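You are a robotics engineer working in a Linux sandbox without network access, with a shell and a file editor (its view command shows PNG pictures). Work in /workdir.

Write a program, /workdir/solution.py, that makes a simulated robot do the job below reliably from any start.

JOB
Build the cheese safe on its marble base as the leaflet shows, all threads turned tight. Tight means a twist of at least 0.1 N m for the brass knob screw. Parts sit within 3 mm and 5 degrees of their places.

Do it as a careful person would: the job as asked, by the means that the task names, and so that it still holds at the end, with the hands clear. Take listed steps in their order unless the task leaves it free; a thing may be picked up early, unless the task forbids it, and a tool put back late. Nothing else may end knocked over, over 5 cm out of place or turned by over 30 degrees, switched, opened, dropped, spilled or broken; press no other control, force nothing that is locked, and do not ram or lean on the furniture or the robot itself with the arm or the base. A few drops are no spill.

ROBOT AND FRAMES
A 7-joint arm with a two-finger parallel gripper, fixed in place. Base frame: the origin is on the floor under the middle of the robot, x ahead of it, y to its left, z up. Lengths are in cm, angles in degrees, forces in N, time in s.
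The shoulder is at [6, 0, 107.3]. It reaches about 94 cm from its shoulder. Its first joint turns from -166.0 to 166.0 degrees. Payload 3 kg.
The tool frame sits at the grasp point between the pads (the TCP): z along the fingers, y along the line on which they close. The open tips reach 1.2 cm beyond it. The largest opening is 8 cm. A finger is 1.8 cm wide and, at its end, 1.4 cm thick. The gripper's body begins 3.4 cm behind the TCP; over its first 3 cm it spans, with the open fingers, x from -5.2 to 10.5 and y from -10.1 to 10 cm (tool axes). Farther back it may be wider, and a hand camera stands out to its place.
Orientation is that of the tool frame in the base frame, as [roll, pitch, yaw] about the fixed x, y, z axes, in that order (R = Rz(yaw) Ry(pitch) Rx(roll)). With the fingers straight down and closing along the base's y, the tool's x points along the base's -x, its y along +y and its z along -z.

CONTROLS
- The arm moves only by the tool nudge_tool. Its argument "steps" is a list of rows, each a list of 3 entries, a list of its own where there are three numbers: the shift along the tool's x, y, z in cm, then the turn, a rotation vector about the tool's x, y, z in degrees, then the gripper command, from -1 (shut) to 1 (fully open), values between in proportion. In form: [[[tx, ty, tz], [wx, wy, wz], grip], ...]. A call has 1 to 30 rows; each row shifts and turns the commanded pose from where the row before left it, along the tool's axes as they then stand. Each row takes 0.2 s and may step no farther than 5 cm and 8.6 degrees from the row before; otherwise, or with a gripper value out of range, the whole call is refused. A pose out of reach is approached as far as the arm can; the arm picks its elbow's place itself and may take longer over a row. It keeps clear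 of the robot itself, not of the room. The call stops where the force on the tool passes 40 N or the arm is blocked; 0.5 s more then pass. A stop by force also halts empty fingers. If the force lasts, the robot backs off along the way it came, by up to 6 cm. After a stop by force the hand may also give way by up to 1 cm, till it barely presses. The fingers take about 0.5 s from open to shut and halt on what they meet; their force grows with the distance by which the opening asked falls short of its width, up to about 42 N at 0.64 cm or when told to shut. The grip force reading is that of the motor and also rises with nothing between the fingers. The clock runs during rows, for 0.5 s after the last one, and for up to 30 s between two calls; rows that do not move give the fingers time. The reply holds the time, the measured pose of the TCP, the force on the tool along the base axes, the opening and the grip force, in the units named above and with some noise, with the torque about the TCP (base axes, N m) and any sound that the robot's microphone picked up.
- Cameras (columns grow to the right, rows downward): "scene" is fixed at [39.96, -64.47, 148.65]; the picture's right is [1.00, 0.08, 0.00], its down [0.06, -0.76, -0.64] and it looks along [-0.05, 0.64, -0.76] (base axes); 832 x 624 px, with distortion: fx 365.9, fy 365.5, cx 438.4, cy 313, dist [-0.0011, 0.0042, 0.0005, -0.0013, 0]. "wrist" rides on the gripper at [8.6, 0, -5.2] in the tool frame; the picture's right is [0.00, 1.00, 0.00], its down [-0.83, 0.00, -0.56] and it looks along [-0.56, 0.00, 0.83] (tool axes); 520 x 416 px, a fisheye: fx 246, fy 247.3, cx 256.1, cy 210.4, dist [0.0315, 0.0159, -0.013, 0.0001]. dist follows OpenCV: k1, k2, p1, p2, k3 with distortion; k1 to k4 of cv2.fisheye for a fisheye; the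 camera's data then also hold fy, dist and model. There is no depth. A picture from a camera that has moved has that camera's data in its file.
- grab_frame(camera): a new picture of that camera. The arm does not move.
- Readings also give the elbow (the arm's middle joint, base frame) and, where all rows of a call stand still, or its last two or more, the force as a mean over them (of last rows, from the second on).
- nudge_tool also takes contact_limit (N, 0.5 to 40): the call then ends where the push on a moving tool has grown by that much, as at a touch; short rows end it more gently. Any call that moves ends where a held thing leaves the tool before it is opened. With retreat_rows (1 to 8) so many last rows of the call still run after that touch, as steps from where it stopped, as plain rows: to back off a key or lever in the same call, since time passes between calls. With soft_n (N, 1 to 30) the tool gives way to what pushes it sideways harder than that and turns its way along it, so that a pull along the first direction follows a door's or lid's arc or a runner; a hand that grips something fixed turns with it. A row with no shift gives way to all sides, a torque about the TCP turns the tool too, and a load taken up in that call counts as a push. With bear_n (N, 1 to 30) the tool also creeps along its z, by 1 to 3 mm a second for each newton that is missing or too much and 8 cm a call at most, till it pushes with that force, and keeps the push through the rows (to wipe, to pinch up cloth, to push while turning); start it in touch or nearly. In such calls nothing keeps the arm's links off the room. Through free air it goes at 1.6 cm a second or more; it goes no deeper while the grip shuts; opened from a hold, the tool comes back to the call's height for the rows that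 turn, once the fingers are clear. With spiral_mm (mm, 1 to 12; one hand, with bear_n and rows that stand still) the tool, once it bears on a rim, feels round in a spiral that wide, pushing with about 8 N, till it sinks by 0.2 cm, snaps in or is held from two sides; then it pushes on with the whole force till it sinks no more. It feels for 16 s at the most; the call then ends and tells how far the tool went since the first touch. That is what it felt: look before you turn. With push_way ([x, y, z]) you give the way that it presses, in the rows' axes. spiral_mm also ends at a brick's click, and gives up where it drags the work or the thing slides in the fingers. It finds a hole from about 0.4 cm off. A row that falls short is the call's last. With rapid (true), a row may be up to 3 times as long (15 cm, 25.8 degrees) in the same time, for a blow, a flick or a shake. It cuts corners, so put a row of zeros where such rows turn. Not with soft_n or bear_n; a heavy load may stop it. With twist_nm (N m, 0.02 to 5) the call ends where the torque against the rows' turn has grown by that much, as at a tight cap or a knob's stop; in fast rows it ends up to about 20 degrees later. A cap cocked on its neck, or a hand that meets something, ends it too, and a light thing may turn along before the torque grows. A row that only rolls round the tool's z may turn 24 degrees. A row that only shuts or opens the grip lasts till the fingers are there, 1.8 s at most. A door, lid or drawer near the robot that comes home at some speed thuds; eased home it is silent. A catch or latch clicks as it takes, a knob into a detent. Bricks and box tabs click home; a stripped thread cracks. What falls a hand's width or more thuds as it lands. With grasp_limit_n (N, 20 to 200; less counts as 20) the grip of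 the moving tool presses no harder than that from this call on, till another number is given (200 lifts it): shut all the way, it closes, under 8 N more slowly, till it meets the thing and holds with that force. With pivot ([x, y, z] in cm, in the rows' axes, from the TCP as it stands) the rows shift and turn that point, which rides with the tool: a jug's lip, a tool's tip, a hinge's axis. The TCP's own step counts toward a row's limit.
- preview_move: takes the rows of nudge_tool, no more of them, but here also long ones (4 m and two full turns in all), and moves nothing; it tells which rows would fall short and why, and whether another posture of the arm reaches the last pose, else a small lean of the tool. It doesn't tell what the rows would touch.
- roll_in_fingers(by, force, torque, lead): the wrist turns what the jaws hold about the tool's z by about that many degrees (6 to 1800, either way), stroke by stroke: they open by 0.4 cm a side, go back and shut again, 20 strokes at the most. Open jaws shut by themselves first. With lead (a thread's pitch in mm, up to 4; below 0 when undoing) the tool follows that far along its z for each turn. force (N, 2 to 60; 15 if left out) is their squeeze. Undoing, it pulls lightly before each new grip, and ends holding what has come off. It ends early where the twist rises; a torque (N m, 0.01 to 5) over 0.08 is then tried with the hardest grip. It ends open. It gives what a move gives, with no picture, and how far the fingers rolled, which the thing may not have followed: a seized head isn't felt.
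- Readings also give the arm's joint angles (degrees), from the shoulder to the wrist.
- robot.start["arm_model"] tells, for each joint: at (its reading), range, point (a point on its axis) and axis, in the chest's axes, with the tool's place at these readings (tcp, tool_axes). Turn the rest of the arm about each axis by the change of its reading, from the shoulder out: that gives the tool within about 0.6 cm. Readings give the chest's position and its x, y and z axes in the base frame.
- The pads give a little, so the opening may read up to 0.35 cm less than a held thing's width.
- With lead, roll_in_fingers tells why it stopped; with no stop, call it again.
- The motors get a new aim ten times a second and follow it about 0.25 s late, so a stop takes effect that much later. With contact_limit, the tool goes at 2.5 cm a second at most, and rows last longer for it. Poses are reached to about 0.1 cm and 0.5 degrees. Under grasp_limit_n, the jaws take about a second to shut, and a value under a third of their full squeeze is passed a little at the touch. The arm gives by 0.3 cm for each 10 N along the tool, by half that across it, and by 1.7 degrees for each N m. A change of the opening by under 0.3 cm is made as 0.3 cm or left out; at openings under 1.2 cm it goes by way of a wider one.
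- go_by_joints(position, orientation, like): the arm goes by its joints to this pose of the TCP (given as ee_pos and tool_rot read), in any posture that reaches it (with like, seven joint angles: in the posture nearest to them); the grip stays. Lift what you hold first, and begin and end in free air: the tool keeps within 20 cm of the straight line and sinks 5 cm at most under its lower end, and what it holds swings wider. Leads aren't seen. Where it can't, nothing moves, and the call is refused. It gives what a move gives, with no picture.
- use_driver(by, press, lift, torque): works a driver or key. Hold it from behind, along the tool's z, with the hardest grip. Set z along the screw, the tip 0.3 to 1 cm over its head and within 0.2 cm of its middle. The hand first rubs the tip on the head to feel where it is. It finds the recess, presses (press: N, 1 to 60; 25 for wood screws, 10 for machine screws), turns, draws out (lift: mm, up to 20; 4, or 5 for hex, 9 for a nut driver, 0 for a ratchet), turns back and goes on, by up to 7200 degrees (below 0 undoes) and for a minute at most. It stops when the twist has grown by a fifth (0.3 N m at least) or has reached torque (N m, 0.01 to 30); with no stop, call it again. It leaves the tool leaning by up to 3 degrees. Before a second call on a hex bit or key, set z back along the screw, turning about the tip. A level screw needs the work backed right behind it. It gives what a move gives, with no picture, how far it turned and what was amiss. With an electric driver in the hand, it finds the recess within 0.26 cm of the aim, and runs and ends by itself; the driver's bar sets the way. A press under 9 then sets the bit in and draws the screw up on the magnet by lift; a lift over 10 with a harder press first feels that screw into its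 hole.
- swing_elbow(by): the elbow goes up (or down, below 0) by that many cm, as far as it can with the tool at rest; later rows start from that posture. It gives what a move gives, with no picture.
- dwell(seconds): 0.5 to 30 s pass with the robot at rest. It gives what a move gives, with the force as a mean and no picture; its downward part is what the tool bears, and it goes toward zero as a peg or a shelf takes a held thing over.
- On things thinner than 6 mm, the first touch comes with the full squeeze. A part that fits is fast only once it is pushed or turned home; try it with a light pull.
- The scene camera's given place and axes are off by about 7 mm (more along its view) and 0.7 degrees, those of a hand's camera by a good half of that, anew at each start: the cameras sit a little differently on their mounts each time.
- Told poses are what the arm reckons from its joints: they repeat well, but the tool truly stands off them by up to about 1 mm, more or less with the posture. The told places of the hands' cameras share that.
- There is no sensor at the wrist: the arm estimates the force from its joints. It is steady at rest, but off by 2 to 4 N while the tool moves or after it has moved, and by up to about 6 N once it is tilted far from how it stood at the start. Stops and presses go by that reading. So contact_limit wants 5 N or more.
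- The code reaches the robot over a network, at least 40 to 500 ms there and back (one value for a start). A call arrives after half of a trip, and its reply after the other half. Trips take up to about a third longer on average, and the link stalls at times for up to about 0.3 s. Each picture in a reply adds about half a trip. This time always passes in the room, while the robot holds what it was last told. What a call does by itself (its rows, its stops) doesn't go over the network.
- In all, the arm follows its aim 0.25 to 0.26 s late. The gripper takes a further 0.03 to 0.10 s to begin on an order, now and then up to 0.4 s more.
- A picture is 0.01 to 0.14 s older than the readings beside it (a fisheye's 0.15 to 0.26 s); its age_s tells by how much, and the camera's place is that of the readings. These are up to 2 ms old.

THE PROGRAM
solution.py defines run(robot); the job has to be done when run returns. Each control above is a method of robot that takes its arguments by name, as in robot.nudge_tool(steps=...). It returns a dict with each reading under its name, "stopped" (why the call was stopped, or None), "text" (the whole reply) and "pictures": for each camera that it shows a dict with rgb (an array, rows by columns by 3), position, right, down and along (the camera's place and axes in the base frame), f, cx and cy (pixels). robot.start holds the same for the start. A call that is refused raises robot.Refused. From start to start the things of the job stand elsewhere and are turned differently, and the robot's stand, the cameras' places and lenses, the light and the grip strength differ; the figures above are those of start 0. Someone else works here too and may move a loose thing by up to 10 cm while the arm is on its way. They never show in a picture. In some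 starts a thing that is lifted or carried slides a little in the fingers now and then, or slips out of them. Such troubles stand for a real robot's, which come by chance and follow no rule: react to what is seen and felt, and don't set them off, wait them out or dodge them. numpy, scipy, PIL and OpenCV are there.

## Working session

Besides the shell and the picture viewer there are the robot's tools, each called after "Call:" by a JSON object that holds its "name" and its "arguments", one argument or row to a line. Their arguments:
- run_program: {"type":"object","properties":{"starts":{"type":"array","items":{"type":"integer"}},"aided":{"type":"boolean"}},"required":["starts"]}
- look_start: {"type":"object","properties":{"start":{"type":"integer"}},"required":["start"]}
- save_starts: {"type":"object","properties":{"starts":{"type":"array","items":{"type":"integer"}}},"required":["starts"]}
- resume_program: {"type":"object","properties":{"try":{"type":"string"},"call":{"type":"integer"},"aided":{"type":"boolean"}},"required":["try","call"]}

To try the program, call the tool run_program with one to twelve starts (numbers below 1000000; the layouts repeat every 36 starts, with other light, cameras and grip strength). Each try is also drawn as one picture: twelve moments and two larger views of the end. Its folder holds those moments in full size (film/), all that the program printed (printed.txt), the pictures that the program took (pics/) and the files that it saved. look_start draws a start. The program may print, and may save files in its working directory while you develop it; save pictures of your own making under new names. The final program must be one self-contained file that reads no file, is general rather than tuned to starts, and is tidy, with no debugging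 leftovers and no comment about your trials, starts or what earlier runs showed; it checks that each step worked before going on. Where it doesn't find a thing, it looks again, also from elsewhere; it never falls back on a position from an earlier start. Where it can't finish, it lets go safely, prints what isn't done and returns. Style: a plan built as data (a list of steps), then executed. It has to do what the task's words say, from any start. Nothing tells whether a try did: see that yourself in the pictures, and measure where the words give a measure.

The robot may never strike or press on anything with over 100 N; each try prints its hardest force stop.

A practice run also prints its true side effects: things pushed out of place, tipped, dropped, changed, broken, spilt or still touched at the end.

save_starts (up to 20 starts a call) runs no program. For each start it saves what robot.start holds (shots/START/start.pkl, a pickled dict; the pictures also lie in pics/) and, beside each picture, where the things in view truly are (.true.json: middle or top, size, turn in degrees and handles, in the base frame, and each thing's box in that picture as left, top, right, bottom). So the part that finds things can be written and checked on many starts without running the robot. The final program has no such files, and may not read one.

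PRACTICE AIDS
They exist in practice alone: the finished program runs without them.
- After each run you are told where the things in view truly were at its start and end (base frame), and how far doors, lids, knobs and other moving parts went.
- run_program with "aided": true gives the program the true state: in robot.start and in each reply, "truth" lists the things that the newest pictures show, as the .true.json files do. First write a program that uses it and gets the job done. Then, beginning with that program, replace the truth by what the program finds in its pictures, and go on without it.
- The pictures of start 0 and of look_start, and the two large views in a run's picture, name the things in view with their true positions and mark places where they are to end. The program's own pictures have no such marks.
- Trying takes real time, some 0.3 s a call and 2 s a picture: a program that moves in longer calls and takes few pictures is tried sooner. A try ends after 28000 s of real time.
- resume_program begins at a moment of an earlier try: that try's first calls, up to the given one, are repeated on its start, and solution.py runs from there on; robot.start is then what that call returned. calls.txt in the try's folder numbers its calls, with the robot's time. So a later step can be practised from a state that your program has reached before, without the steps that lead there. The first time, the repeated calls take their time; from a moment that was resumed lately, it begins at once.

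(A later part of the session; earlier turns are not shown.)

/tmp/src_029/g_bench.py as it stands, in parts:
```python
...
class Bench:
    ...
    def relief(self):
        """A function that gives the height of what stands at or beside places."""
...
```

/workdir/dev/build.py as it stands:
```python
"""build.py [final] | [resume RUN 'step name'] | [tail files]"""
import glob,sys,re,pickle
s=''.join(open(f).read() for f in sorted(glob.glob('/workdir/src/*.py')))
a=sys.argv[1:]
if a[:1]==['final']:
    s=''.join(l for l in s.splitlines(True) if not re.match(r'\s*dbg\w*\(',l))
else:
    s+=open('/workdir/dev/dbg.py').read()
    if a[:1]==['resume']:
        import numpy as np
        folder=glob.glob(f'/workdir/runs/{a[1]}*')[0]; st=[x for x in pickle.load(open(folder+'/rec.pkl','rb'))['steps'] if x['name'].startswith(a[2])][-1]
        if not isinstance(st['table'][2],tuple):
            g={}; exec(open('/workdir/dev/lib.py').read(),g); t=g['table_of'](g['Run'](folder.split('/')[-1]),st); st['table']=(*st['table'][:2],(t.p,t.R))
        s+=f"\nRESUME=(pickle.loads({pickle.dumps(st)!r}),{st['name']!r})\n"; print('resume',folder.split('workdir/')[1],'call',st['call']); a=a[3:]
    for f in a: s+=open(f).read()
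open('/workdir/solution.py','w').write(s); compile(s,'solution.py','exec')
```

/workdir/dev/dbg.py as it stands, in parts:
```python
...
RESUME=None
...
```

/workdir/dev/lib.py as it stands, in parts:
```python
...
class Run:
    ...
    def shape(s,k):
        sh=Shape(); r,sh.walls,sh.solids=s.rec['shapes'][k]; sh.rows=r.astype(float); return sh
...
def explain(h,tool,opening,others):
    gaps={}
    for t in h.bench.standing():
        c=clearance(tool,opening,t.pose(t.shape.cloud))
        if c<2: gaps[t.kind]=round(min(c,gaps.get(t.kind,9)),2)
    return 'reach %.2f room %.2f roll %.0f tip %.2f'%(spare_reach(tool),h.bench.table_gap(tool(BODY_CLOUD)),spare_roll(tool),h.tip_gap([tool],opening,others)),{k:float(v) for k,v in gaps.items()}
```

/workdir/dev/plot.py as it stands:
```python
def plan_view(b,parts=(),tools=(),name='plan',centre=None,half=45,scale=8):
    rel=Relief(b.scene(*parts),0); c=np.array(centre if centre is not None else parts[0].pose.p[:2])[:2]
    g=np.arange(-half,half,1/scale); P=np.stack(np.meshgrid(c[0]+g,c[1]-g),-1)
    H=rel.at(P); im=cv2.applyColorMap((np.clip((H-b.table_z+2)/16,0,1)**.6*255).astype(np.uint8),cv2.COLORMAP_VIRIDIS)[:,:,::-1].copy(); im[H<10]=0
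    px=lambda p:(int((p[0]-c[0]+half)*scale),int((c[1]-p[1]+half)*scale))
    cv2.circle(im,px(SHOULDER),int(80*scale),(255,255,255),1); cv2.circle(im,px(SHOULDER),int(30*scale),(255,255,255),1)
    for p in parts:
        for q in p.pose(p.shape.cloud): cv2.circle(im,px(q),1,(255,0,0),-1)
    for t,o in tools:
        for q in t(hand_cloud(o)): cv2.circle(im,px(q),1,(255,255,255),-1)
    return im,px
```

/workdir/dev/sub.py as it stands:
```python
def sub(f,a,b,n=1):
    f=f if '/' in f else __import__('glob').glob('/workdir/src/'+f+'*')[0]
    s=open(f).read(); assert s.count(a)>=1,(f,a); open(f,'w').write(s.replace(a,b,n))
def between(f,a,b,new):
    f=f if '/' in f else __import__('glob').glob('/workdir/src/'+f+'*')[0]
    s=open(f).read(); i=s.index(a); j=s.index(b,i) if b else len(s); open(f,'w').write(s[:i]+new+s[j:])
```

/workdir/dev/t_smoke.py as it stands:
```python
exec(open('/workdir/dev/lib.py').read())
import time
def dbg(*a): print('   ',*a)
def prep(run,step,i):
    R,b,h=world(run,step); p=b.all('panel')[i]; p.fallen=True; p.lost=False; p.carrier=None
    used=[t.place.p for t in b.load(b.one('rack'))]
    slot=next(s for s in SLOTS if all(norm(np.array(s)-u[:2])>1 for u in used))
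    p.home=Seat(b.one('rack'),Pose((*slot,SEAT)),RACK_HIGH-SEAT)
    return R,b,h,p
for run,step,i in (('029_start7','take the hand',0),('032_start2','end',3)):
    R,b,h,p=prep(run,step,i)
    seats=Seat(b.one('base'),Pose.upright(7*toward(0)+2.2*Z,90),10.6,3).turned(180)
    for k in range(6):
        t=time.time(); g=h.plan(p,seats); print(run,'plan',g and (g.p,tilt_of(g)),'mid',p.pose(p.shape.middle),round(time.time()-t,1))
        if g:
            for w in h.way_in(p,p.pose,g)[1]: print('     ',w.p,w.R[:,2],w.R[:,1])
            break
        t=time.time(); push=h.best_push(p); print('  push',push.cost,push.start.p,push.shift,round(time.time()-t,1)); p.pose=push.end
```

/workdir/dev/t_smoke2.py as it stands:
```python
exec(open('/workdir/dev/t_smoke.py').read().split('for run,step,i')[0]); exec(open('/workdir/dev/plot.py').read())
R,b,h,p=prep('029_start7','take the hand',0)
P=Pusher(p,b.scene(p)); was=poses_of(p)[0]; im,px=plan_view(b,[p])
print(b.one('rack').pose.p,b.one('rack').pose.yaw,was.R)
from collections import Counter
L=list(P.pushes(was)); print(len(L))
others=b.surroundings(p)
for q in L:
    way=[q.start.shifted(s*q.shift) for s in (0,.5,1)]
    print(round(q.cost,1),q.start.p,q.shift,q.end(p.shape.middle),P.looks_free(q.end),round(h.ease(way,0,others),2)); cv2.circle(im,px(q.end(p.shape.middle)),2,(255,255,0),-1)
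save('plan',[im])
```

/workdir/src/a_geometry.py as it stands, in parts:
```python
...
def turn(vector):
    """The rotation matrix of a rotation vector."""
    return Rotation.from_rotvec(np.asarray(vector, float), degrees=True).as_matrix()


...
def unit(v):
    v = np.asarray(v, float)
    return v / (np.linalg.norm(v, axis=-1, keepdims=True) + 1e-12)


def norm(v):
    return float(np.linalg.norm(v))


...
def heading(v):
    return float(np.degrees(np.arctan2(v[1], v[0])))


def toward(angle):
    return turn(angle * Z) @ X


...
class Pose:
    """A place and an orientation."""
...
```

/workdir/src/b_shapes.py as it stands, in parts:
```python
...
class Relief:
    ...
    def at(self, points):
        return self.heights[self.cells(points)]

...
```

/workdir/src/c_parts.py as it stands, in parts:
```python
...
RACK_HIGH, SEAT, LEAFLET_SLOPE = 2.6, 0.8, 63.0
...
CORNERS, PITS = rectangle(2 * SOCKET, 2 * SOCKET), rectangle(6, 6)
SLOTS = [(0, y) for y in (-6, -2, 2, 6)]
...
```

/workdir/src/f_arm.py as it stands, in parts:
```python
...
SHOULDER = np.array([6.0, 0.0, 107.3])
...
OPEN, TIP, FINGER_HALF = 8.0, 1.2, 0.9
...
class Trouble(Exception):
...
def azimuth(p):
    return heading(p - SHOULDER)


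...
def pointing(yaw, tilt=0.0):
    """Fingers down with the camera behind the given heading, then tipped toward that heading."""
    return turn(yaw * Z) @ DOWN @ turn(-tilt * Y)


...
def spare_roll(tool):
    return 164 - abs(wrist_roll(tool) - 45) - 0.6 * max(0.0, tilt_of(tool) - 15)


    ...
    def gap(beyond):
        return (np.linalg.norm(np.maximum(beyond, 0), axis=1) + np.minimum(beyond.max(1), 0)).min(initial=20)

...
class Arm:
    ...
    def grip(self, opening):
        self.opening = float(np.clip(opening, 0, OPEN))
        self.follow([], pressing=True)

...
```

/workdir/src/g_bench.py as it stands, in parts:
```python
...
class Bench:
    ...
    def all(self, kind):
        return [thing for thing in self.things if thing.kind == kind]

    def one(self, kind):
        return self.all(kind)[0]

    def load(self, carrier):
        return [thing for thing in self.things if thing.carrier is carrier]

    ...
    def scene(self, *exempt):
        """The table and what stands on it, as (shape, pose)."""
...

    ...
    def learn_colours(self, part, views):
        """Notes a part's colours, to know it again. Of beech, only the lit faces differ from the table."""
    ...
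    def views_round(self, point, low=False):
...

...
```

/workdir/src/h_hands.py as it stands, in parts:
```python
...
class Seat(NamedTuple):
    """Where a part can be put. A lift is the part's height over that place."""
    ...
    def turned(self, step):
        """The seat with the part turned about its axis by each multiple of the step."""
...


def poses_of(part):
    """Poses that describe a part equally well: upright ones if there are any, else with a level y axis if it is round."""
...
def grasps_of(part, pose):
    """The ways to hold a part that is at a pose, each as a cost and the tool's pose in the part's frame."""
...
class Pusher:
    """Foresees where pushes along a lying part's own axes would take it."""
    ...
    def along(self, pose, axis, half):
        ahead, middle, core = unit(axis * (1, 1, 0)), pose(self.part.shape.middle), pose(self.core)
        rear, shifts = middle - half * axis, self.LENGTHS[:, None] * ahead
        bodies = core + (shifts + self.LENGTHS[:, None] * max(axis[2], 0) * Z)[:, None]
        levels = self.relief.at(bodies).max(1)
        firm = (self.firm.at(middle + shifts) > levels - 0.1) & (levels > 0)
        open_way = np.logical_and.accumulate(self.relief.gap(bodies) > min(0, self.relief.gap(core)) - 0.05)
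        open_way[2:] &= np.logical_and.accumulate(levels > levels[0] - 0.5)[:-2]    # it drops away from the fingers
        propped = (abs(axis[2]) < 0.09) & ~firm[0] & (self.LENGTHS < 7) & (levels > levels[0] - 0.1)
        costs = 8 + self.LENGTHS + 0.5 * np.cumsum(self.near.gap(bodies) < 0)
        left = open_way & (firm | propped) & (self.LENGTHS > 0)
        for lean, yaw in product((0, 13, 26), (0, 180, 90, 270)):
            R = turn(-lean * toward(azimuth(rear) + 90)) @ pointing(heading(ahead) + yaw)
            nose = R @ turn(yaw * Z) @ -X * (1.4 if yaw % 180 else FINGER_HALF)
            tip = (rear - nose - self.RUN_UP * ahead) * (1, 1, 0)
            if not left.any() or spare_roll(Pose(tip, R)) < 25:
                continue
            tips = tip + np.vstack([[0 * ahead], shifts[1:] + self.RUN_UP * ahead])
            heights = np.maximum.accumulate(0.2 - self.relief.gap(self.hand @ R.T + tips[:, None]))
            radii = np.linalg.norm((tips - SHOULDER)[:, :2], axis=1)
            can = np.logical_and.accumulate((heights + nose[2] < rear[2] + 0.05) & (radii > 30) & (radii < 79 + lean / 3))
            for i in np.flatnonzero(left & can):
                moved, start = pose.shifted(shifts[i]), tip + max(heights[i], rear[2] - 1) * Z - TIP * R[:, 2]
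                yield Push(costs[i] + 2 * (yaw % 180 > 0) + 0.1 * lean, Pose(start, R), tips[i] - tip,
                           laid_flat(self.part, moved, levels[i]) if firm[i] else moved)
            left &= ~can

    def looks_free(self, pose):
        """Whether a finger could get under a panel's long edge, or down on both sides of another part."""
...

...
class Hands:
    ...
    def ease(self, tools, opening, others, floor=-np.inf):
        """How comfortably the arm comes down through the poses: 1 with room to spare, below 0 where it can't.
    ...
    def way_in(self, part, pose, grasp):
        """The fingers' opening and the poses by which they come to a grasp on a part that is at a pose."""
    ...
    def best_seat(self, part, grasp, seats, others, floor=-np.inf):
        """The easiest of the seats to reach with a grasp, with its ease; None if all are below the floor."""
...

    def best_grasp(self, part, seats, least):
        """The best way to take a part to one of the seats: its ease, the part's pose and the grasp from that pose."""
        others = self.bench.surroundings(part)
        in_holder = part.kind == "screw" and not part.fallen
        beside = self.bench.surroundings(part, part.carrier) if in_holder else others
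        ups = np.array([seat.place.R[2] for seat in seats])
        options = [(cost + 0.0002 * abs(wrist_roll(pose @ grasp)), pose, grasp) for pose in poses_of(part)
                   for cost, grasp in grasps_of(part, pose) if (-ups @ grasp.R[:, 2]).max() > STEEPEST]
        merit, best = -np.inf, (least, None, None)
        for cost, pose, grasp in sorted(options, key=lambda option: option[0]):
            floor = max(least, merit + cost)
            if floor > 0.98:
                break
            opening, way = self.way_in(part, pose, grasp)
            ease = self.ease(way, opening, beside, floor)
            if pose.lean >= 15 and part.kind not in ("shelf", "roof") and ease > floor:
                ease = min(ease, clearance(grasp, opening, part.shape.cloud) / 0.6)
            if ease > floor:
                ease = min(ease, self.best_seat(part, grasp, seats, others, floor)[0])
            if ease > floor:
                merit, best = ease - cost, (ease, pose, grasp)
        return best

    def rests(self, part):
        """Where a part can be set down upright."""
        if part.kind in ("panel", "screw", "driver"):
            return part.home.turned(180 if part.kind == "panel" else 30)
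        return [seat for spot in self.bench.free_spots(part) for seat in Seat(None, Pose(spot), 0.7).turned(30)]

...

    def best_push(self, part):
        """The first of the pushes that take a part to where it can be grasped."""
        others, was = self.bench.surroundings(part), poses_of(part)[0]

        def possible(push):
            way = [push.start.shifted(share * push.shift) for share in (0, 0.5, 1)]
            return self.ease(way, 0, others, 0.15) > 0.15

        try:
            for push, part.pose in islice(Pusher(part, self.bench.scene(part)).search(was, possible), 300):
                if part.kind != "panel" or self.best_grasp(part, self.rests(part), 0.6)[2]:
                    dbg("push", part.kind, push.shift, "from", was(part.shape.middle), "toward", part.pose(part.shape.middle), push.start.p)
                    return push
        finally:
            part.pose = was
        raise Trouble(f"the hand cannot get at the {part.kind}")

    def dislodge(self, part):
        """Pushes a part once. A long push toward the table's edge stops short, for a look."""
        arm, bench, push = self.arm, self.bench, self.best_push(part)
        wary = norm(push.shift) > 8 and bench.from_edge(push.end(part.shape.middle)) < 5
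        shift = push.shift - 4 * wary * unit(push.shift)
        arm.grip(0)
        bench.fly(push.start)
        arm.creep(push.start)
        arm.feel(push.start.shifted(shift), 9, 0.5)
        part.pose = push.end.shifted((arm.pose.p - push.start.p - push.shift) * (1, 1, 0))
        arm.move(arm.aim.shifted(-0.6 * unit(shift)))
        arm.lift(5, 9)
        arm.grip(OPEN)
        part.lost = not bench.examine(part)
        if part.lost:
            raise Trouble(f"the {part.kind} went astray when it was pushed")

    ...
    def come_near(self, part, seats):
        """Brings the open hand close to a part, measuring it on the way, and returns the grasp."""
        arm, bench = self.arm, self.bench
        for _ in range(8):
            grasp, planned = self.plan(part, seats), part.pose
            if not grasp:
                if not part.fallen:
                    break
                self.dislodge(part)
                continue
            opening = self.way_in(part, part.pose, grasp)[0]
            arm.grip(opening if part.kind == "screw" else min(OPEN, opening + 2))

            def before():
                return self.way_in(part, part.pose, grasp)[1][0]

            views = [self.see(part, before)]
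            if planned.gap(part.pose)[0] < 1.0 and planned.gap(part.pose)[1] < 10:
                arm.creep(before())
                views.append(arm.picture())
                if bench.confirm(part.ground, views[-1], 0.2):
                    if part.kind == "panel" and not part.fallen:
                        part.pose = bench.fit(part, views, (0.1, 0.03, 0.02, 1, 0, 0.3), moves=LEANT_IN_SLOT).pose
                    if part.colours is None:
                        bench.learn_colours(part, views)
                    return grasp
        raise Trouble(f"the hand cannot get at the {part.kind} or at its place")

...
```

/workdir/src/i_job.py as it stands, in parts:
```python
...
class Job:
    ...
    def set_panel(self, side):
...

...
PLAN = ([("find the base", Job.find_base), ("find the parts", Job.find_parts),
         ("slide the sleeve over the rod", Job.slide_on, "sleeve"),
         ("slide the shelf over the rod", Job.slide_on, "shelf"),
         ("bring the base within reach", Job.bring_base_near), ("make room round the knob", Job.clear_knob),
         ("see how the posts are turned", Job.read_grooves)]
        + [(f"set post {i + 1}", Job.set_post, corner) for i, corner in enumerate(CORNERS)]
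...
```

```bash
cd /workdir && sed -i 's|radii < 79 + lean / 3|radii < 79 + 0.3 * lean|' src/h_hands.py && cat >> dev/t_smoke2.py <<'E'
print('scoops')
for q in L:
    if P.looks_free(q.end):
        p.pose=q.end
        for pose in poses_of(p):
            for c,g in list(grasps_of(p,pose))[:1]:
                o,way=h.way_in(p,pose,g); print('  ',q.end(p.shape.middle),pose.R[:,2],round(h.ease(way,o,others),2),[explain(h,w,o,others) for w in way[1:3]],h.best_seat(p,g,h.rests(p),others)[0])
E
python3 dev/t_smoke2.py | cut -c1-260 | awk 'NR<6 || NR%3==0' | head -60
```

```text
[65.372 44.718 74.016] 129.31989596422514 [[ 0.795  0.004 -0.607]
 [-0.606  0.016 -0.795]
 [ 0.006  1.     0.016]]
10
8.5 [62.953 39.92  78.016] [0.789 1.034 0.   ] [67.29  45.604 76.916] False 0.53
9.0 [62.953 39.92  78.016] [1.092 1.431 0.   ] [67.593 46.001 76.916] False 0.53
10.5 [62.953 39.92  78.016] [2.002 2.624 0.   ] [68.503 47.194 76.916] True 0.53
12.0 [62.953 39.92  78.016] [2.912 3.816 0.   ] [69.413 48.386 76.916] True 0.53
scoops
   [67.896 46.399 76.916] [ 0.607  0.795 -0.   ] -10.11 [('reach -13.14 room 1.66 roll 32 tip 0.57', {}), ('reach -11.59 room 1.66 roll 32 tip -0.99', {'rack': -0.88, 'panel': 0.32, 'post': 1.47})] 0.2356292360453444
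   [68.199 46.796 76.916] [ 0.607  0.795 -0.   ] -10.48 [('reach -13.63 room 1.66 roll 92 tip 0.76', {'leaflet': 1.93}), ('reach -12.07 room 1.66 roll 92 tip -0.50', {'rack': 0.26, 'panel': 0.32})] 0.2356292360453444
   [68.503 47.194 76.916] [-0.607 -0.795  0.   ] -4.17 [('reach 13.23 room 1.66 roll 91 tip -1.04', {'rack': -1.58}), ('reach 11.76 room 1.66 roll 91 tip -1.04', {'rack': -1.53, 'panel': 0.32, 'driver': 1.88})] 0.2356292360453444
   [68.503 47.194 76.916] [-0.607 -0.795  0.   ] -4.17 [('reach 13.23 room 1.66 roll 33 tip -1.04', {'rack': -1.58}), ('reach 11.76 room 1.66 roll 33 tip -1.04', {'rack': -1.53, 'panel': 0.32})] 0.2356292360453444
   [68.806 47.591 76.916] [ 0.607  0.795 -0.   ] -11.23 [('reach -14.60 room 1.66 roll 32 tip 0.76', {'leaflet': 1.9}), ('reach -13.04 room 1.66 roll 32 tip 0.47', {'panel': 0.32})] 0.2356292360453444
   [69.109 47.989 76.916] [ 0.607  0.795 -0.   ] -11.6 [('reach -15.09 room 1.66 roll 92 tip 0.76', {'leaflet': 0.61}), ('reach -13.53 room 1.66 roll 92 tip 0.76', {'panel': 0.32})] 0.2356292360453444
   [69.413 48.386 76.916] [-0.607 -0.795  0.   ] -4.17 [('reach 11.85 room 1.66 roll 91 tip -1.04', {'rack': -1.75, 'driver': 1.92}), ('reach 10.38 room 1.66 roll 91 tip -1.04', {'rack': -1.63, 'panel': 0.32, 'driver': 1.59})] 0.2356292360453444
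   [69.413 48.386 76.916] [-0.607 -0.795  0.   ] -4.17 [('reach 11.85 room 1.66 roll 33 tip -1.04', {'rack': -1.75}), ('reach 10.38 room 1.66 roll 33 tip -1.04', {'rack': -1.63, 'panel': 0.32})] 0.2356292360453444
   [69.716 48.784 76.916] [ 0.607  0.795 -0.   ] -12.35 [('reach -16.06 room 1.66 roll 32 tip 0.76', {'leaflet': 0.53}), ('reach -14.50 room 1.66 roll 32 tip 0.76', {'panel': 0.32, 'leaflet': 2.0})] 0.2356292360453444
   [70.019 49.182 76.916] [ 0.607  0.795 -0.   ] -12.73 [('reach -16.55 room 1.66 roll 92 tip 0.76', {'leaflet': -0.55}), ('reach -14.99 room 1.66 roll 92 tip 0.76', {'panel': 0.32, 'leaflet': 0.69})] 0.2356292360453444
```

```bash
cd /workdir && cat > /tmp/t.py <<'E'
exec(open('/workdir/dev/t_smoke.py').read().split('for run,step,i')[0])
R,b,h,p=prep('029_start7','take the hand',0)
self=Pusher(p,b.scene(p)); pose=poses_of(p)[0]
for index,sign in product((0,2),(1,-1)):
    axis=sign*pose.R[:,index]; half=np.ptp(p.shape.cloud[:,index])/2
    ahead, middle, core = unit(axis * (1, 1, 0)), pose(self.part.shape.middle), pose(self.core)
    rear, shifts = middle - half * axis, self.LENGTHS[:, None] * ahead
    bodies = core + (shifts + self.LENGTHS[:, None] * max(axis[2], 0) * Z)[:, None]
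    levels = self.relief.at(bodies).max(1)
    print(axis,'rear',rear,'gap',self.relief.gap(bodies)[:14],'levels',levels[:14],'firm',self.firm.at(middle+shifts)[:14])
    for lean,yaw in product((0,13,26),(0,180,90,270)):
        R = turn(-lean * toward(azimuth(rear) + 90)) @ pointing(heading(ahead) + yaw)
        nose = R @ turn(yaw * Z) @ -X * (1.4 if yaw % 180 else FINGER_HALF)
        tip = (rear - nose - self.RUN_UP * ahead) * (1, 1, 0)
        tips = tip + np.vstack([[0 * ahead], shifts[1:] + self.RUN_UP * ahead])
        heights = np.maximum.accumulate(0.2 - self.relief.gap(self.hand @ R.T + tips[:, None]))
        print('   ',lean,yaw,'roll %.0f r %.1f'%(spare_roll(Pose(tip,R)),norm((tip-SHOULDER)[:2])),heights[:12:2]+nose[2])
E
python3 /tmp/t.py
```

```text
[ 0.795 -0.606  0.006] rear [61.858 49.118 76.834] gap [  0.147   0.15    0.153   0.157   0.16    0.163  -1.509  -1.545  -1.564  -1.585  -1.603  -1.6   -18.151 -18.172] levels [76.616 76.616 76.616 76.616 76.616 76.616 78.516 78.516 78.516 78.516 78.516 78.516 95.116 95.116] firm [76.616 76.616 76.616 76.616 76.616 76.616 76.616 76.616 76.616 76.616 76.616 76.616 74.016 74.016]
    0 0 roll 39 r 74.1 [80.316 80.316 80.316 80.316 80.316 80.316]
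    0 180 roll 109 r 74.1 [81.316 81.316 81.316 81.316 81.316 81.316]
    0 90 roll 129 r 74.0 [81.716 81.716 82.416 82.416 82.416 82.416]
    0 270 roll 19 r 74.0 [81.716 81.716 82.416 82.416 82.416 82.416]
    13 0 roll 39 r 74.1 [80.852 80.91  81.188 81.246 81.304 81.304]
    13 180 roll 109 r 74.1 [81.433 81.433 81.433 81.433 81.433 81.433]
    13 90 roll 129 r 74.0 [81.828 81.894 82.753 82.819 82.819 82.885]
    13 270 roll 19 r 74.0 [81.828 81.894 82.753 82.819 82.819 82.885]
    26 0 roll 32 r 74.1 [81.668 81.781 82.324 82.437 82.437 82.437]
    26 180 roll 102 r 74.1 [82.5 82.5 82.5 82.5 82.5 82.5]
    26 90 roll 122 r 74.0 [82.17  83.33  83.973 84.102 84.102 84.23 ]
    26 270 roll 13 r 74.0 [82.17  83.33  83.973 84.102 84.102 84.23 ]
[-0.795  0.606 -0.006] rear [72.114 41.295 76.916] gap [  0.147   0.147   0.147   0.155   0.155   0.164   0.164   0.164   0.172   0.172   0.172   0.182 -10.034 -10.034] levels [76.616 76.616 76.616 76.616 76.616 76.616 76.616 76.616 76.616 76.616 76.616 76.616 86.814 86.815] firm [76.616 76.616 76.616 76.616 76.616 76.616 76.616 76.616 76.616 76.616 76.616 76.616 76.616 76.616]
    0 0 roll 97 r 78.6 [89.316 89.316 89.316 89.316 89.316 89.316]
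    0 180 roll 51 r 78.6 [89.616 89.616 89.616 89.616 89.616 89.616]
    0 90 roll 7 r 78.8 [90.716 90.716 90.716 90.716 90.716 90.716]
    0 270 roll 141 r 78.8 [90.716 90.716 90.716 90.716 90.716 90.716]
    13 0 roll 97 r 78.6 [88.876 88.876 88.876 88.876 88.876 88.876]
    13 180 roll 51 r 78.6 [89.143 89.143 89.143 89.143 89.143 89.143]
    13 90 roll 7 r 78.7 [90.368 90.368 90.368 90.368 90.368 90.368]
    13 270 roll 141 r 78.7 [90.368 90.368 90.368 90.368 90.368 90.368]
    26 0 roll 91 r 78.5 [88.356 88.356 88.356 88.356 88.356 88.356]
    26 180 roll 44 r 78.5 [88.495 88.495 88.495 88.495 88.495 88.495]
    26 90 roll 0 r 78.7 [89.782 89.782 89.782 89.782 89.782 89.782]
    26 270 roll 135 r 78.7 [89.782 89.782 89.782 89.782 89.782 89.782]
[-0.607 -0.795  0.016] rear [69.988 49.141 76.797] gap [0.147 0.155 0.163 0.171 0.179 0.186 0.194 0.202 0.21  0.218 0.226 0.233 0.241 0.249] levels [76.616 76.616 76.616 76.616 76.616 76.616 76.616 76.616 76.616 76.616 76.616 76.616 76.616 76.616] firm [76.616 76.616 76.616 76.616 76.616 76.616 76.616 76.616 76.616 76.616 76.616 76.616 76.616 76.616]
    0 0 roll 14 r 82.3 [76.816 76.816 76.816 76.816 76.816 76.816]
    0 180 roll 134 r 82.3 [76.816 76.816 76.816 76.816 76.816 76.816]
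    0 90 roll 44 r 82.8 [76.816 76.816 76.816 76.816 76.816 76.816]
    0 270 roll 104 r 82.8 [76.816 76.816 76.816 76.816 76.816 76.816]
    13 0 roll 14 r 82.3 [76.898 76.898 76.898 76.898 76.898 76.898]
    13 180 roll 134 r 82.3 [76.898 76.898 76.898 76.898 76.898 76.898]
    13 90 roll 44 r 82.8 [76.868 76.868 76.868 76.868 76.868 76.868]
    13 270 roll 104 r 82.8 [76.868 76.868 76.868 76.868 76.868 76.868]
    26 0 roll 8 r 82.2 [76.976 76.976 76.976 76.976 76.976 76.976]
    26 180 roll 127 r 82.2 [76.976 76.976 76.976 76.976 76.976 76.976]
    26 90 roll 37 r 82.7 [76.919 76.919 76.919 76.919 76.919 76.919]
    26 270 roll 98 r 82.7 [76.919 76.919 76.919 76.919 76.919 76.919]
[ 0.607  0.795 -0.016] rear [63.984 41.272 76.953] gap [0.147 0.147 0.147 0.147 0.147 0.147 0.147 0.164 0.164 0.164 0.186 0.186 0.208 0.208] levels [76.616 76.616 76.616 76.616 76.616 76.616 76.616 76.616 76.616 76.616 76.616 76.616 76.616 76.616] firm [76.616 76.616 76.616 76.616 76.616 76.616 76.616 76.616 76.616 76.616 76.616 74.016 74.016 74.016]
    0 0 roll 137 r 69.6 [76.816 76.816 76.816 76.816 76.816 76.816]
    0 180 roll 11 r 69.6 [76.816 76.816 76.816 76.816 76.816 76.816]
    0 90 roll 101 r 69.1 [76.816 76.816 76.816 76.816 76.816 76.816]
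    0 270 roll 47 r 69.1 [76.816 76.816 76.816 76.816 76.816 76.816]
    13 0 roll 137 r 69.6 [77.296 77.296 77.296 77.296 77.296 77.296]
    13 180 roll 11 r 69.6 [77.296 77.296 77.296 77.296 77.296 77.296]
    13 90 roll 101 r 69.1 [77.477 77.477 77.477 77.477 77.477 77.477]
    13 270 roll 47 r 69.1 [77.477 77.477 77.477 77.477 77.477 77.477]
    26 0 roll 130 r 69.6 [77.751 77.751 77.751 77.751 77.751 77.751]
    26 180 roll 5 r 69.6 [77.751 77.751 77.751 77.751 77.751 77.751]
    26 90 roll 95 r 69.2 [78.105 78.105 78.105 78.105 78.105 78.105]
    26 270 roll 40 r 69.2 [78.105 78.105 78.105 78.105 78.105 78.105]
```

```bash
cd /workdir && cat > /tmp/ed.py <<'E'
exec(open('/workdir/dev/sub.py').read())
sub('h_',"        bodies = core + (shifts +","        rear[2] = max(rear[2], self.relief.at(rear + 0.3 * ahead) + 0.3)\n        bodies = core + (shifts +")
E
python3 /tmp/ed.py; python3 dev/t_smoke.py
```

```text
029_start7 plan None mid [66.986 45.206 76.875] 0.4Traceback (most recent call last):
  File "/workdir/dev/t_smoke.py", line 18, in <module>
    t=time.time(); push=h.best_push(p); print('  push',push.cost,push.start.p,push.shift,round(time.time()-t,1)); p.pose=push.end
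                        ~~~~~~~~~~~^^^
  File "/workdir/src/h_hands.py", line 352, in best_push
    raise Trouble(f"the hand cannot get at the {part.kind}")
Trouble: the hand cannot get at the panel
```

```bash
cd /workdir && python3 dev/t_smoke2.py | cut -c1-300 | awk 'NR<6 || NR%3==0' | grep -v "reach -1" | head -50
```

```text
[65.372 44.718 74.016] 129.31989596422514 [[ 0.795  0.004 -0.607]
 [-0.606  0.016 -0.795]
 [ 0.006  1.     0.016]]
26
9.8 [70.788 50.315 78.263] [-0.789 -1.034  0.   ] [66.683 44.809 76.916] False 0.56
10.3 [70.788 50.315 78.263] [-1.092 -1.431  0.   ] [66.38  44.411 76.916] False 0.56
11.8 [70.788 50.315 78.263] [-2.002 -2.624  0.   ] [65.47  43.219 76.916] False 0.56
13.3 [70.788 50.315 78.263] [-2.912 -3.816  0.   ] [64.56  42.026 76.916] False 0.56
14.8 [70.788 50.315 78.263] [-3.821 -5.009  0.   ] [63.65  40.834 76.916] True 0.56
16.3 [70.788 50.315 78.263] [-4.731 -6.201  0.   ] [62.74  39.641 76.916] True 0.56
8.5 [62.953 39.92  78.016] [0.789 1.034 0.   ] [67.29  45.604 76.916] False 0.53
10.0 [62.953 39.92  78.016] [1.698 2.226 0.   ] [68.199 46.796 76.916] True 0.53
11.5 [62.953 39.92  78.016] [2.608 3.419 0.   ] [69.109 47.989 76.916] True 0.53
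13.0 [62.953 39.92  78.016] [3.518 4.611 0.   ] [70.019 49.182 76.916] True 0.53
   [64.257 41.629 76.916] [ 0.607  0.795 -0.   ] -5.63 [('reach -7.32 room 1.66 roll 91 tip -1.04', {'rack': -0.94, 'driver': 1.97}), ('reach -5.77 room 1.66 roll 90 tip -1.04', {'rack': -0.99, 'panel': 0.32, 'driver': 1.57})] 0.2356292360453444
   [63.953 41.231 76.916] [-0.607 -0.795  0.   ] -2.79 [('reach 20.03 room 1.66 roll 89 tip 0.76', {'knob': -0.1}), ('reach 18.59 room 1.66 roll 89 tip -0.70', {'rack': -0.57, 'panel': 0.32, 'knob': -0.22})] 0.2356292360453444
   [63.953 41.231 76.916] [-0.607 -0.795  0.   ] -2.79 [('reach 20.03 room 1.66 roll 35 tip 0.76', {'knob': -0.1}), ('reach 18.59 room 1.66 roll 35 tip -0.70', {'rack': -0.57, 'panel': 0.32, 'knob': -0.22})] 0.2356292360453444
   [63.65  40.834 76.916] [ 0.607  0.795 -0.   ] -4.89 [('reach -6.35 room 1.66 roll 34 tip -1.04', {'rack': -1.54, 'post': 1.35}), ('reach -4.80 room 1.66 roll 34 tip -1.04', {'rack': -2.11, 'panel': 0.32, 'post': 1.57})] 0.2356292360453444
   [63.347 40.436 76.916] [ 0.607  0.795 -0.   ] -4.51 [('reach -5.87 room 1.66 roll 90 tip -1.04', {'rack': -1.13, 'driver': 1.57}), ('reach -4.32 room 1.66 roll 90 tip -1.04', {'rack': -1.09, 'panel': 0.32, 'driver': 1.56})] 0.2356292360453444
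   [63.043 40.039 76.916] [-0.607 -0.795  0.   ] -0.1 [('reach 21.37 room 1.66 roll 89 tip 0.76', {'knob': -0.03}), ('reach 19.94 room 1.66 roll 89 tip 0.76', {'panel': 0.32, 'knob': -0.16})] 0.2356292360453444
   [63.043 40.039 76.916] [-0.607 -0.795  0.   ] -0.1 [('reach 21.37 room 1.66 roll 35 tip 0.76', {'knob': -0.03}), ('reach 19.94 room 1.66 roll 35 tip 0.76', {'panel': 0.32, 'knob': -0.16})] 0.2356292360453444
   [62.74  39.641 76.916] [ 0.607  0.795 -0.   ] -4.17 [('reach -4.90 room 1.66 roll 34 tip -1.04', {'rack': -2.34, 'post': 1.55}), ('reach -3.36 room 1.66 roll 34 tip -1.04', {'rack': -1.88, 'panel': 0.32, 'post': 1.84})] 0.2356292360453444
   [62.437 39.244 76.916] [ 0.607  0.795 -0.   ] -4.17 [('reach -4.42 room 1.66 roll 90 tip -1.04', {'rack': -1.41, 'driver': 1.57}), ('reach -2.87 room 1.66 roll 90 tip -1.04', {'rack': -0.81, 'panel': 0.32, 'driver': 1.57})] 0.2356292360453444
   [62.134 38.846 76.916] [-0.607 -0.795  0.   ] -0.06 [('reach 22.71 room 1.66 roll 88 tip 0.76', {'knob': 0.46}), ('reach 21.28 room 1.66 roll 89 tip 0.76', {'panel': 0.32, 'knob': -0.08})] 0.2356292360453444
   [62.134 38.846 76.916] [-0.607 -0.795  0.   ] -0.06 [('reach 22.71 room 1.66 roll 36 tip 0.76', {'knob': 0.46}), ('reach 21.28 room 1.66 roll 35 tip 0.76', {'panel': 0.32, 'knob': -0.08})] 0.2356292360453444
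   [68.503 47.194 76.916] [-0.607 -0.795  0.   ] -4.17 [('reach 13.23 room 1.66 roll 91 tip -1.04', {'rack': -1.58}), ('reach 11.76 room 1.66 roll 91 tip -1.04', {'rack': -1.53, 'panel': 0.32, 'driver': 1.88})] 0.2356292360453444
   [68.503 47.194 76.916] [-0.607 -0.795  0.   ] -4.17 [('reach 13.23 room 1.66 roll 33 tip -1.04', {'rack': -1.58}), ('reach 11.76 room 1.66 roll 33 tip -1.04', {'rack': -1.53, 'panel': 0.32})] 0.2356292360453444
   [69.413 48.386 76.916] [-0.607 -0.795  0.   ] -4.17 [('reach 11.85 room 1.66 roll 91 tip -1.04', {'rack': -1.75, 'driver': 1.92}), ('reach 10.38 room 1.66 roll 91 tip -1.04', {'rack': -1.63, 'panel': 0.32, 'driver': 1.59})] 0.2356292360453444
   [69.413 48.386 76.916] [-0.607 -0.795  0.   ] -4.17 [('reach 11.85 room 1.66 roll 33 tip -1.04', {'rack': -1.75}), ('reach 10.38 room 1.66 roll 33 tip -1.04', {'rack': -1.63, 'panel': 0.32})] 0.2356292360453444
```

```bash
cd /workdir && cat > /tmp/ed.py <<'E'
exec(open('/workdir/dev/sub.py').read())
sub('h_','''    def best_grasp(self, part, seats, least):
        """The best way to take a part to one of the seats: its ease, the part's pose and the grasp from that pose."""
''','''    def best_grasp(self, part, seats, least, doubt=0.0):
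        """The best way to take a part to one of the seats: its ease, the part's pose and the grasp from that pose.

        The doubt is taken off the ease of getting to the part.
        """
''')
sub('h_','ease = self.ease(way, opening, beside, floor)','ease = self.ease(way, opening, beside, floor + doubt) - doubt')
sub('h_','''        if part.kind in ("panel", "screw", "driver"):
            return part.home.turned(180 if part.kind == "panel" else 30)
''','''        if part.kind == "panel":
            taken = [panel.place.p[:2] for panel in self.bench.load(part.home.carrier) if panel is not part]
            return [seat for slot in SLOTS if all(norm(slot - at) > 2 for at in taken)
                    for seat in part.home._replace(place=Pose((*slot, SEAT))).turned(180)]
        if part.kind in ("screw", "driver"):
            return part.home.turned(30)
''')
sub('h_','def best_push(self, part):','def best_push(self, part, seats):')
sub('h_','self.best_grasp(part, self.rests(part), 0.6)[2]','self.best_grasp(part, seats + self.rests(part), 0.1, 0.45)[2]')
sub('h_','def dislodge(self, part):','def dislodge(self, part, seats):')
sub('h_','self.best_push(part)','self.best_push(part, seats)')
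sub('h_','self.dislodge(part)','self.dislodge(part, seats)')
sub('/workdir/dev/t_smoke.py','h.best_push(p)','h.best_push(p,seats)')
E
python3 /tmp/ed.py; python3 dev/t_smoke.py
```

```text
029_start7 plan None mid [66.986 45.206 76.875] 0.5
    push panel [-4.731 -6.201  0.   ] from [66.986 45.206 76.875] toward [62.74  39.641 76.916] [70.788 50.315 78.263]
  push 16.3 [70.788 50.315 78.263] [-4.731 -6.201  0.   ] 1.9
    grasp panel yaw 180.0 tilt 0.0 (0.9825802417734663, 89.99999999994685, 89.99999999994685) [5.2 0.  9.2] to base 0.0
029_start7 plan (array([5.2, 0. , 9.2]), 0.0) mid [62.74  39.641 76.916] 0.2
      [64.854 33.839 83.351] [ 0.348  0.456 -0.819] [-0.497 -0.651 -0.574]
      [64.854 33.839 78.851] [ 0.348  0.456 -0.819] [-0.497 -0.651 -0.574]
      [65.824 35.111 78.851] [ 0.348  0.456 -0.819] [-0.497 -0.651 -0.574]
      [65.938 35.26  80.772] [ 0.348  0.456 -0.819] [-0.497 -0.651 -0.574]
      [66.276 35.703 82.619] [ 0.348  0.456 -0.819] [-0.497 -0.651 -0.574]
      [66.825 36.423 84.324] [ 0.348  0.456 -0.819] [-0.497 -0.651 -0.574]
032_start2 plan None mid [69.355  6.7   74.273] 0.2
    push panel [-3.275 -0.404  0.   ] from [69.355  6.7   74.273] toward [66.874  6.394 74.336] [77.444  7.698 75.436]
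  push 10.5 [77.444  7.698 75.436] [-3.275 -0.404  0.   ] 1.6
    grasp panel yaw 180.0 tilt 0.0 (np.float64(0.9299949482966952), 89.99999999994932, 89.99999999994932) [5.2 0.  9.2] to base 0.0
032_start2 plan (array([5.2, 0. , 9.2]), 0.0) mid [66.874  6.394 74.336] 0.1
      [62.121  2.451 80.771] [-0.07   0.569 -0.819] [-0.1    0.813  0.574]
      [62.121  2.451 76.271] [-0.07   0.569 -0.819] [-0.1    0.813  0.574]
      [61.925  4.039 76.271] [-0.07   0.569 -0.819] [-0.1    0.813  0.574]
      [61.902  4.225 78.192] [-0.07   0.569 -0.819] [-0.1    0.813  0.574]
      [61.834  4.778 80.039] [-0.07   0.569 -0.819] [-0.1    0.813  0.574]
      [61.723  5.676 81.744] [-0.07   0.569 -0.819] [-0.1    0.813  0.574]
```

```bash
cd /workdir && cat > dev/e7.py <<'E'
def prepare(job):
    b=job.bench
    for p in b.all('panel'):
        if p.carrier is None:
            p.fallen=True; p.home=Seat(b.one('rack'),Pose((*SLOTS[0],SEAT)),RACK_HIGH-SEAT); job.arm.grip(OPEN)
            b.learn_colours(p,b.views_round(p.pose(p.shape.middle)+14*Z,True)[:2])
def which(job):
    b=job.bench
    for side in range(4):
        mid=(np.array(CORNERS[side])+CORNERS[(side+1)%4])/2
        if all(norm(p.place.p[:2]-mid)>3 for p in b.load(job.base) if p.kind=='panel'): return job.set_panel(side)
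PLAN[:]=[(RESUME[1],prepare),('panel',which),('end',lambda j:None)]
E
python3 dev/build.py resume 029_start7 'take the hand' dev/e7.py
```

```text
resume runs/029_start7 call 310
```

Call:
{"name": "resume_program", "arguments": {
  "try": "runs/029_start7",
  "call": 310,
  "aided": true
}}

```text
start 7: the program ran to its end; ended at 1716 s after 333 calls; force stops 0; side effects: none; picture: runs/040_start7/film.png
truly, at the start (base frame, cm): marble base middle [48.7, 55.9, 82.1], turned -45.0 degrees; beech spacer sleeve middle [44.1, 41.5, 76.1], turned 161.0 degrees; round cheese shelf middle [25.8, 59.9, 75.1], turned -52.0 degrees; grooved post middle [13.6, 71.9, 80.8], turned -33.0 degrees; grooved post middle [18.6, 68.6, 80.8], turned -33.0 degrees; grooved post middle [21.9, 73.6, 80.8], turned -33.0 degrees; grooved post middle [16.9, 76.9, 80.8], turned -33.0 degrees; gauze panel middle [61.9, 42.9, 79.7], turned -51.0 degrees; gauze panel middle [65.0, 45.4, 79.7], turned -51.0 degrees; gauze panel middle [68.1, 48.0, 79.7], turned -51.0 degrees; gauze panel middle [71.2, 50.5, 79.7], turned -51.0 degrees; green safe roof middle [35.6, 82.2, 75.4], turned -152.0 degrees; white china knob middle [54.9, 31.2, 75.0], turned 171.0 degrees; brass knob screw middle [72.7, 33.2, 78.0], turned -50.0 degrees; cross screwdriver middle [77.1, 36.9, 84.8], turned -144.0 degrees; screwdriver holder middle [75.0, 35.1, 76.2], turned -50.0 degrees
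truly, at the end (base frame, cm): marble base middle [48.7, 55.9, 82.1], turned -45.0 degrees; round cheese shelf middle [48.8, 55.8, 81.5], turned -55.0 degrees; grooved post middle [38.8, 55.8, 80.8], turned -45.0 degrees; grooved post middle [48.7, 65.8, 80.8], turned -135.0 degrees; grooved post middle [48.8, 45.9, 80.8], turned 45.0 degrees; grooved post middle [58.7, 55.9, 80.8], turned 135.0 degrees; gauze panel middle [43.8, 60.8, 81.1], turned 45.0 degrees; gauze panel middle [43.8, 50.9, 81.1], turned 135.0 degrees; gauze panel middle [53.7, 51.0, 81.1], turned 45.0 degrees; gauze panel middle [64.2, 41.5, 76.9], turned -11.0 degrees; green safe roof middle [35.6, 82.2, 75.4], turned -152.0 degrees; white china knob middle [54.9, 31.2, 75.0], turned 171.0 degrees; cross screwdriver middle [77.1, 36.9, 84.8], turned -144.0 degrees; screwdriver holder middle [75.0, 35.1, 76.2], turned -50.0 degrees; panel holder middle [65.3, 44.7, 75.3], turned -51.0 degrees; leaflet middle [75.6, 76.6, 87.3], turned -44.0 degrees
panel: the fingers missed the panel
panel: the fingers missed the panel
panel: the fingers missed the panel
panel: the fingers missed the panel
panel: the fingers missed the panel
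panel: the fingers missed the panel
panel: the fingers missed the panel
panel: the fingers missed the panel
Not done: panel.
```

```bash
cd /workdir && grep -v "fit \|view" runs/040_start7/trace.txt | cut -c1-200 | head -70
```

```text
  . 311 747.2 [69.87, 45.8, 102.23] [180.0, -0.1, 11.7] [-0.49, 0.73, -0.59]  4.2 
STEP take the hand away call 312 cpu 1
  . 313 749.3 [69.87, 45.8, 102.23] [180.0, -0.1, 11.7] [-0.48, 0.72, -0.57]  8.0 
  . 314 756.1 [66.01, 46.37, 90.96] [-180.0, -0.2, -143.7] [0.0, 1.8, 0.0]  8.0 
  . 315 759.8 [64.37, 46.63, 90.91] [179.9, -0.2, 151.5] [0.16, 2.5, 0.21]  8.0 
  . 317 765.7 [66.51, 42.23, 94.75] [179.8, -0.1, -98.7] [-0.79, 2.53, -0.05]  8.0 
  . 319 772.3 [69.93, 45.76, 94.71] [180.0, 0.0, 11.3] [-0.01, 1.34, 1.05]  8.0 
STEP panel call 320 cpu 2
push panel [-4.73 -6.2   0.  ] from [66.99 45.21 76.88] toward [62.74 39.64 76.92] [70.79 50.31 78.26]
  . 321 778.1 [69.93, 45.76, 94.71] [180.0, 0.0, 11.3] [0.04, 1.4, 1.11]  0.0 
  . 322 784.9 [70.75, 50.25, 98.77] [-176.8, 12.2, -127.2] [-1.5, 2.38, 0.36]  0.0 
  . 323 794.5 [70.76, 50.19, 78.33] [-176.8, 12.2, -127.2] [-0.8, 1.54, 1.2]  0.0 
  . 324 799.0 [65.91, 44.0, 78.36] [-176.8, 12.2, -127.2] [-0.63, 1.62, 0.8]  0.0 
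  . 325 800.6 [66.25, 44.43, 78.36] [-176.8, 12.2, -127.2] [-1.17, 1.09, 0.3]  0.0 
  . 326 804.0 [66.29, 44.51, 83.34] [-176.8, 12.2, -127.2] [-1.14, 1.65, -1.52]  0.0 
  . 327 805.8 [66.3, 44.52, 83.37] [-176.6, 12.6, -127.2] [-0.8, 1.77, -0.94]  8.0 
  . 328 811.4 [60.01, 41.12, 93.6] [-179.8, 0.2, 149.9] [-1.24, 2.3, -0.3]  8.0 
  . 330 817.1 [62.0, 36.56, 93.58] [180.0, -0.1, -100.5] [-1.35, 2.64, -0.04]  8.0 
  . 332 823.0 [65.49, 40.05, 93.62] [179.9, 0.1, 9.7] [-1.87, 2.4, -1.12]  8.0 
guess panel (0.48, 0.65) 320 [62.78 39.37 76.9 ] 89.64 (0.65, 0.64, 0.63)
guess panel (0.46, 0.64) 320 [62.78 39.37 76.9 ] 90.39 (0.64, 0.19)
TRUTH panel [([62.8, 39.3, 76.9], -37.0, 90)]
grasp panel yaw 180.0 tilt 0.0 (0.98, 89.64, 89.64) [4.2 0.  9.2] to base 0.0
  . 334 828.7 [65.49, 40.05, 93.63] [179.9, 0.1, 9.7] [-2.08, 2.57, -1.32]  8.0 
  . 335 833.7 [64.06, 34.19, 98.81] [-145.4, -0.2, -36.9] [-1.28, 3.23, 0.44]  8.0 
  . 337 841.6 [64.12, 34.15, 83.4] [-145.4, -0.2, -37.4] [-0.9, 2.94, 2.21]  8.0 
  . 339 843.2 [64.12, 34.16, 83.4] [-145.4, -0.2, -37.4] [-1.01, 3.16, 2.37]  8.0 
  . 340 844.7 [64.12, 34.16, 83.4] [-145.4, -0.2, -37.4] [-1.0, 3.15, 2.36]  8.0 
  . 341 847.9 [64.09, 34.13, 78.87] [-145.4, -0.2, -37.4] [-1.01, 2.05, 2.19]  8.0 
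  . 342 850.1 [65.04, 35.37, 78.89] [-145.4, -0.2, -37.4] [-1.51, 0.31, 0.98]  8.0 
  . 343 852.3 [65.16, 35.62, 80.74] [-145.4, -0.2, -37.4] [-1.24, 2.15, -1.02]  8.0 
  . 344 854.5 [65.53, 36.08, 82.65] [-145.4, -0.2, -37.4] [-1.54, 1.42, 0.11]  8.0 
  . 345 856.7 [66.03, 36.74, 84.3] [-145.4, -0.2, -37.4] [-1.14, 1.41, -0.85]  8.0 
  . 346 858.4 [66.03, 36.74, 84.3] [-145.4, -0.2, -37.4] [-1.02, 1.46, -0.96]  0.0 
width panel 0.0
  . 347 860.1 [66.03, 36.74, 84.3] [-145.4, -0.2, -37.4] [-1.04, 1.46, -0.91]  7.96 
  . 348 862.7 [65.0, 35.35, 86.76] [-145.4, -0.2, -37.4] [-0.24, 2.46, -0.36]  7.96 
TROUBLE panel the fingers missed the panel
  . 349 864.0 [64.99, 35.35, 86.76] [-145.4, -0.2, -37.4] [-0.03, 2.69, -0.32]  7.96 
  . 350 866.4 [64.96, 35.38, 89.24] [-145.4, -0.2, -37.4] [-0.65, 1.22, -0.04]  7.96 
  . 351 869.4 [65.03, 35.47, 98.7] [-145.4, -0.2, -37.4] [-0.33, 2.17, 0.31]  7.96 
  . 352 870.7 [65.03, 35.47, 98.7] [-145.4, -0.2, -37.4] [-0.13, 1.97, 0.4]  7.96 
  . 353 872.0 [65.03, 35.47, 98.7] [-145.4, -0.2, -37.4] [-0.16, 1.99, 0.36]  7.96 
  . 354 877.8 [67.72, 45.7, 98.65] [-179.9, -0.2, 50.8] [-1.74, 1.5, 0.71]  7.96 
  . 356 882.5 [68.57, 42.06, 98.67] [179.9, 0.2, -24.2] [-0.73, 2.72, 0.23]  7.96 
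  . 358 887.2 [65.32, 40.37, 98.67] [-179.9, -0.1, -99.1] [-0.91, 2.81, -0.08]  7.96 
  . 360 892.0 [62.84, 42.97, 98.72] [-180.0, -0.2, -174.1] [-0.32, 1.78, 0.91]  7.96 
  . 362 896.7 [64.71, 46.12, 98.66] [-180.0, 0.2, 110.8] [-1.71, 0.82, -0.18]  7.96 
TRACE panel [65.76 43.32 74.32]
TRUTH panel [([63.1, 39.9, 76.9], -35.0, 90)]
guess panel (0.55, 0.73) 514 [63.08 39.9  76.86] 90.3 (0.73, 0.72)
guess panel (0.48, 0.73) 505 [63.08 39.9  76.87] 90.24 (0.73, 0.72)
  . 364 909.8 [60.52, 41.46, 93.43] [179.9, 0.0, 149.6] [-0.16, 1.99, -0.25]  7.96 
  . 366 915.5 [62.51, 36.9, 93.38] [-179.8, -0.2, -100.3] [-1.16, 2.1, 0.52]  7.96 
  . 368 921.4 [66.07, 40.42, 93.37] [179.9, 0.2, 9.6] [-0.94, 2.08, 0.7]  7.96 
guess panel (0.56, 0.69) 521 [63.09 39.91 76.88] 89.65 (0.69, 0.69, 0.68)
TRUTH panel [([63.1, 39.9, 76.9], -35.0, 90)]
grasp panel yaw 180.0 tilt 0.0 (0.46, 89.65, 89.65) [5.2 0.  9.2] to base 0.0
  . 370 927.4 [66.06, 40.43, 93.36] [179.9, 0.2, 9.6] [-0.86, 2.21, 0.8]  7.96 
  . 371 932.2 [65.44, 34.23, 98.71] [-145.3, -0.3, -34.7] [-0.49, 2.36, 1.13]  7.96 
  . 373 940.1 [65.48, 34.2, 83.35] [-145.3, -0.3, -34.7] [-0.52, 2.42, 0.98]  7.96 
  . 375 941.8 [65.48, 34.2, 83.35] [-145.3, -0.3, -34.7] [-0.57, 2.44, 0.98]  7.96 
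  . 376 943.3 [65.48, 34.2, 83.35] [-145.3, -0.3, -34.7] [-0.59, 2.46, 0.99]  7.96 
  . 377 946.5 [65.48, 34.2, 78.8] [-145.3, -0.3, -34.7] [-0.94, 2.14, 1.7]  7.96 
  . 378 948.6 [66.42, 35.47, 78.82] [-145.3, -0.3, -34.7] [-1.54, 0.82, 1.58]  7.96 
  . 379 950.8 [66.53, 35.67, 80.72] [-145.3, -0.3, -34.7] [-2.15, 3.28, -1.02]  7.96 
  . 380 953.0 [66.86, 36.16, 82.54] [-145.3, -0.3, -34.7] [-1.11, 0.94, 0.67]  7.96 
  . 381 955.3 [67.29, 36.82, 84.18] [-145.3, -0.3, -34.7] [-1.54, 2.52, -0.52]  7.96 
  . 382 957.0 [67.29, 36.82, 84.18] [-145.3, -0.3, -34.7] [-1.46, 2.52, -0.59]  0.0 
width panel 0.0
```

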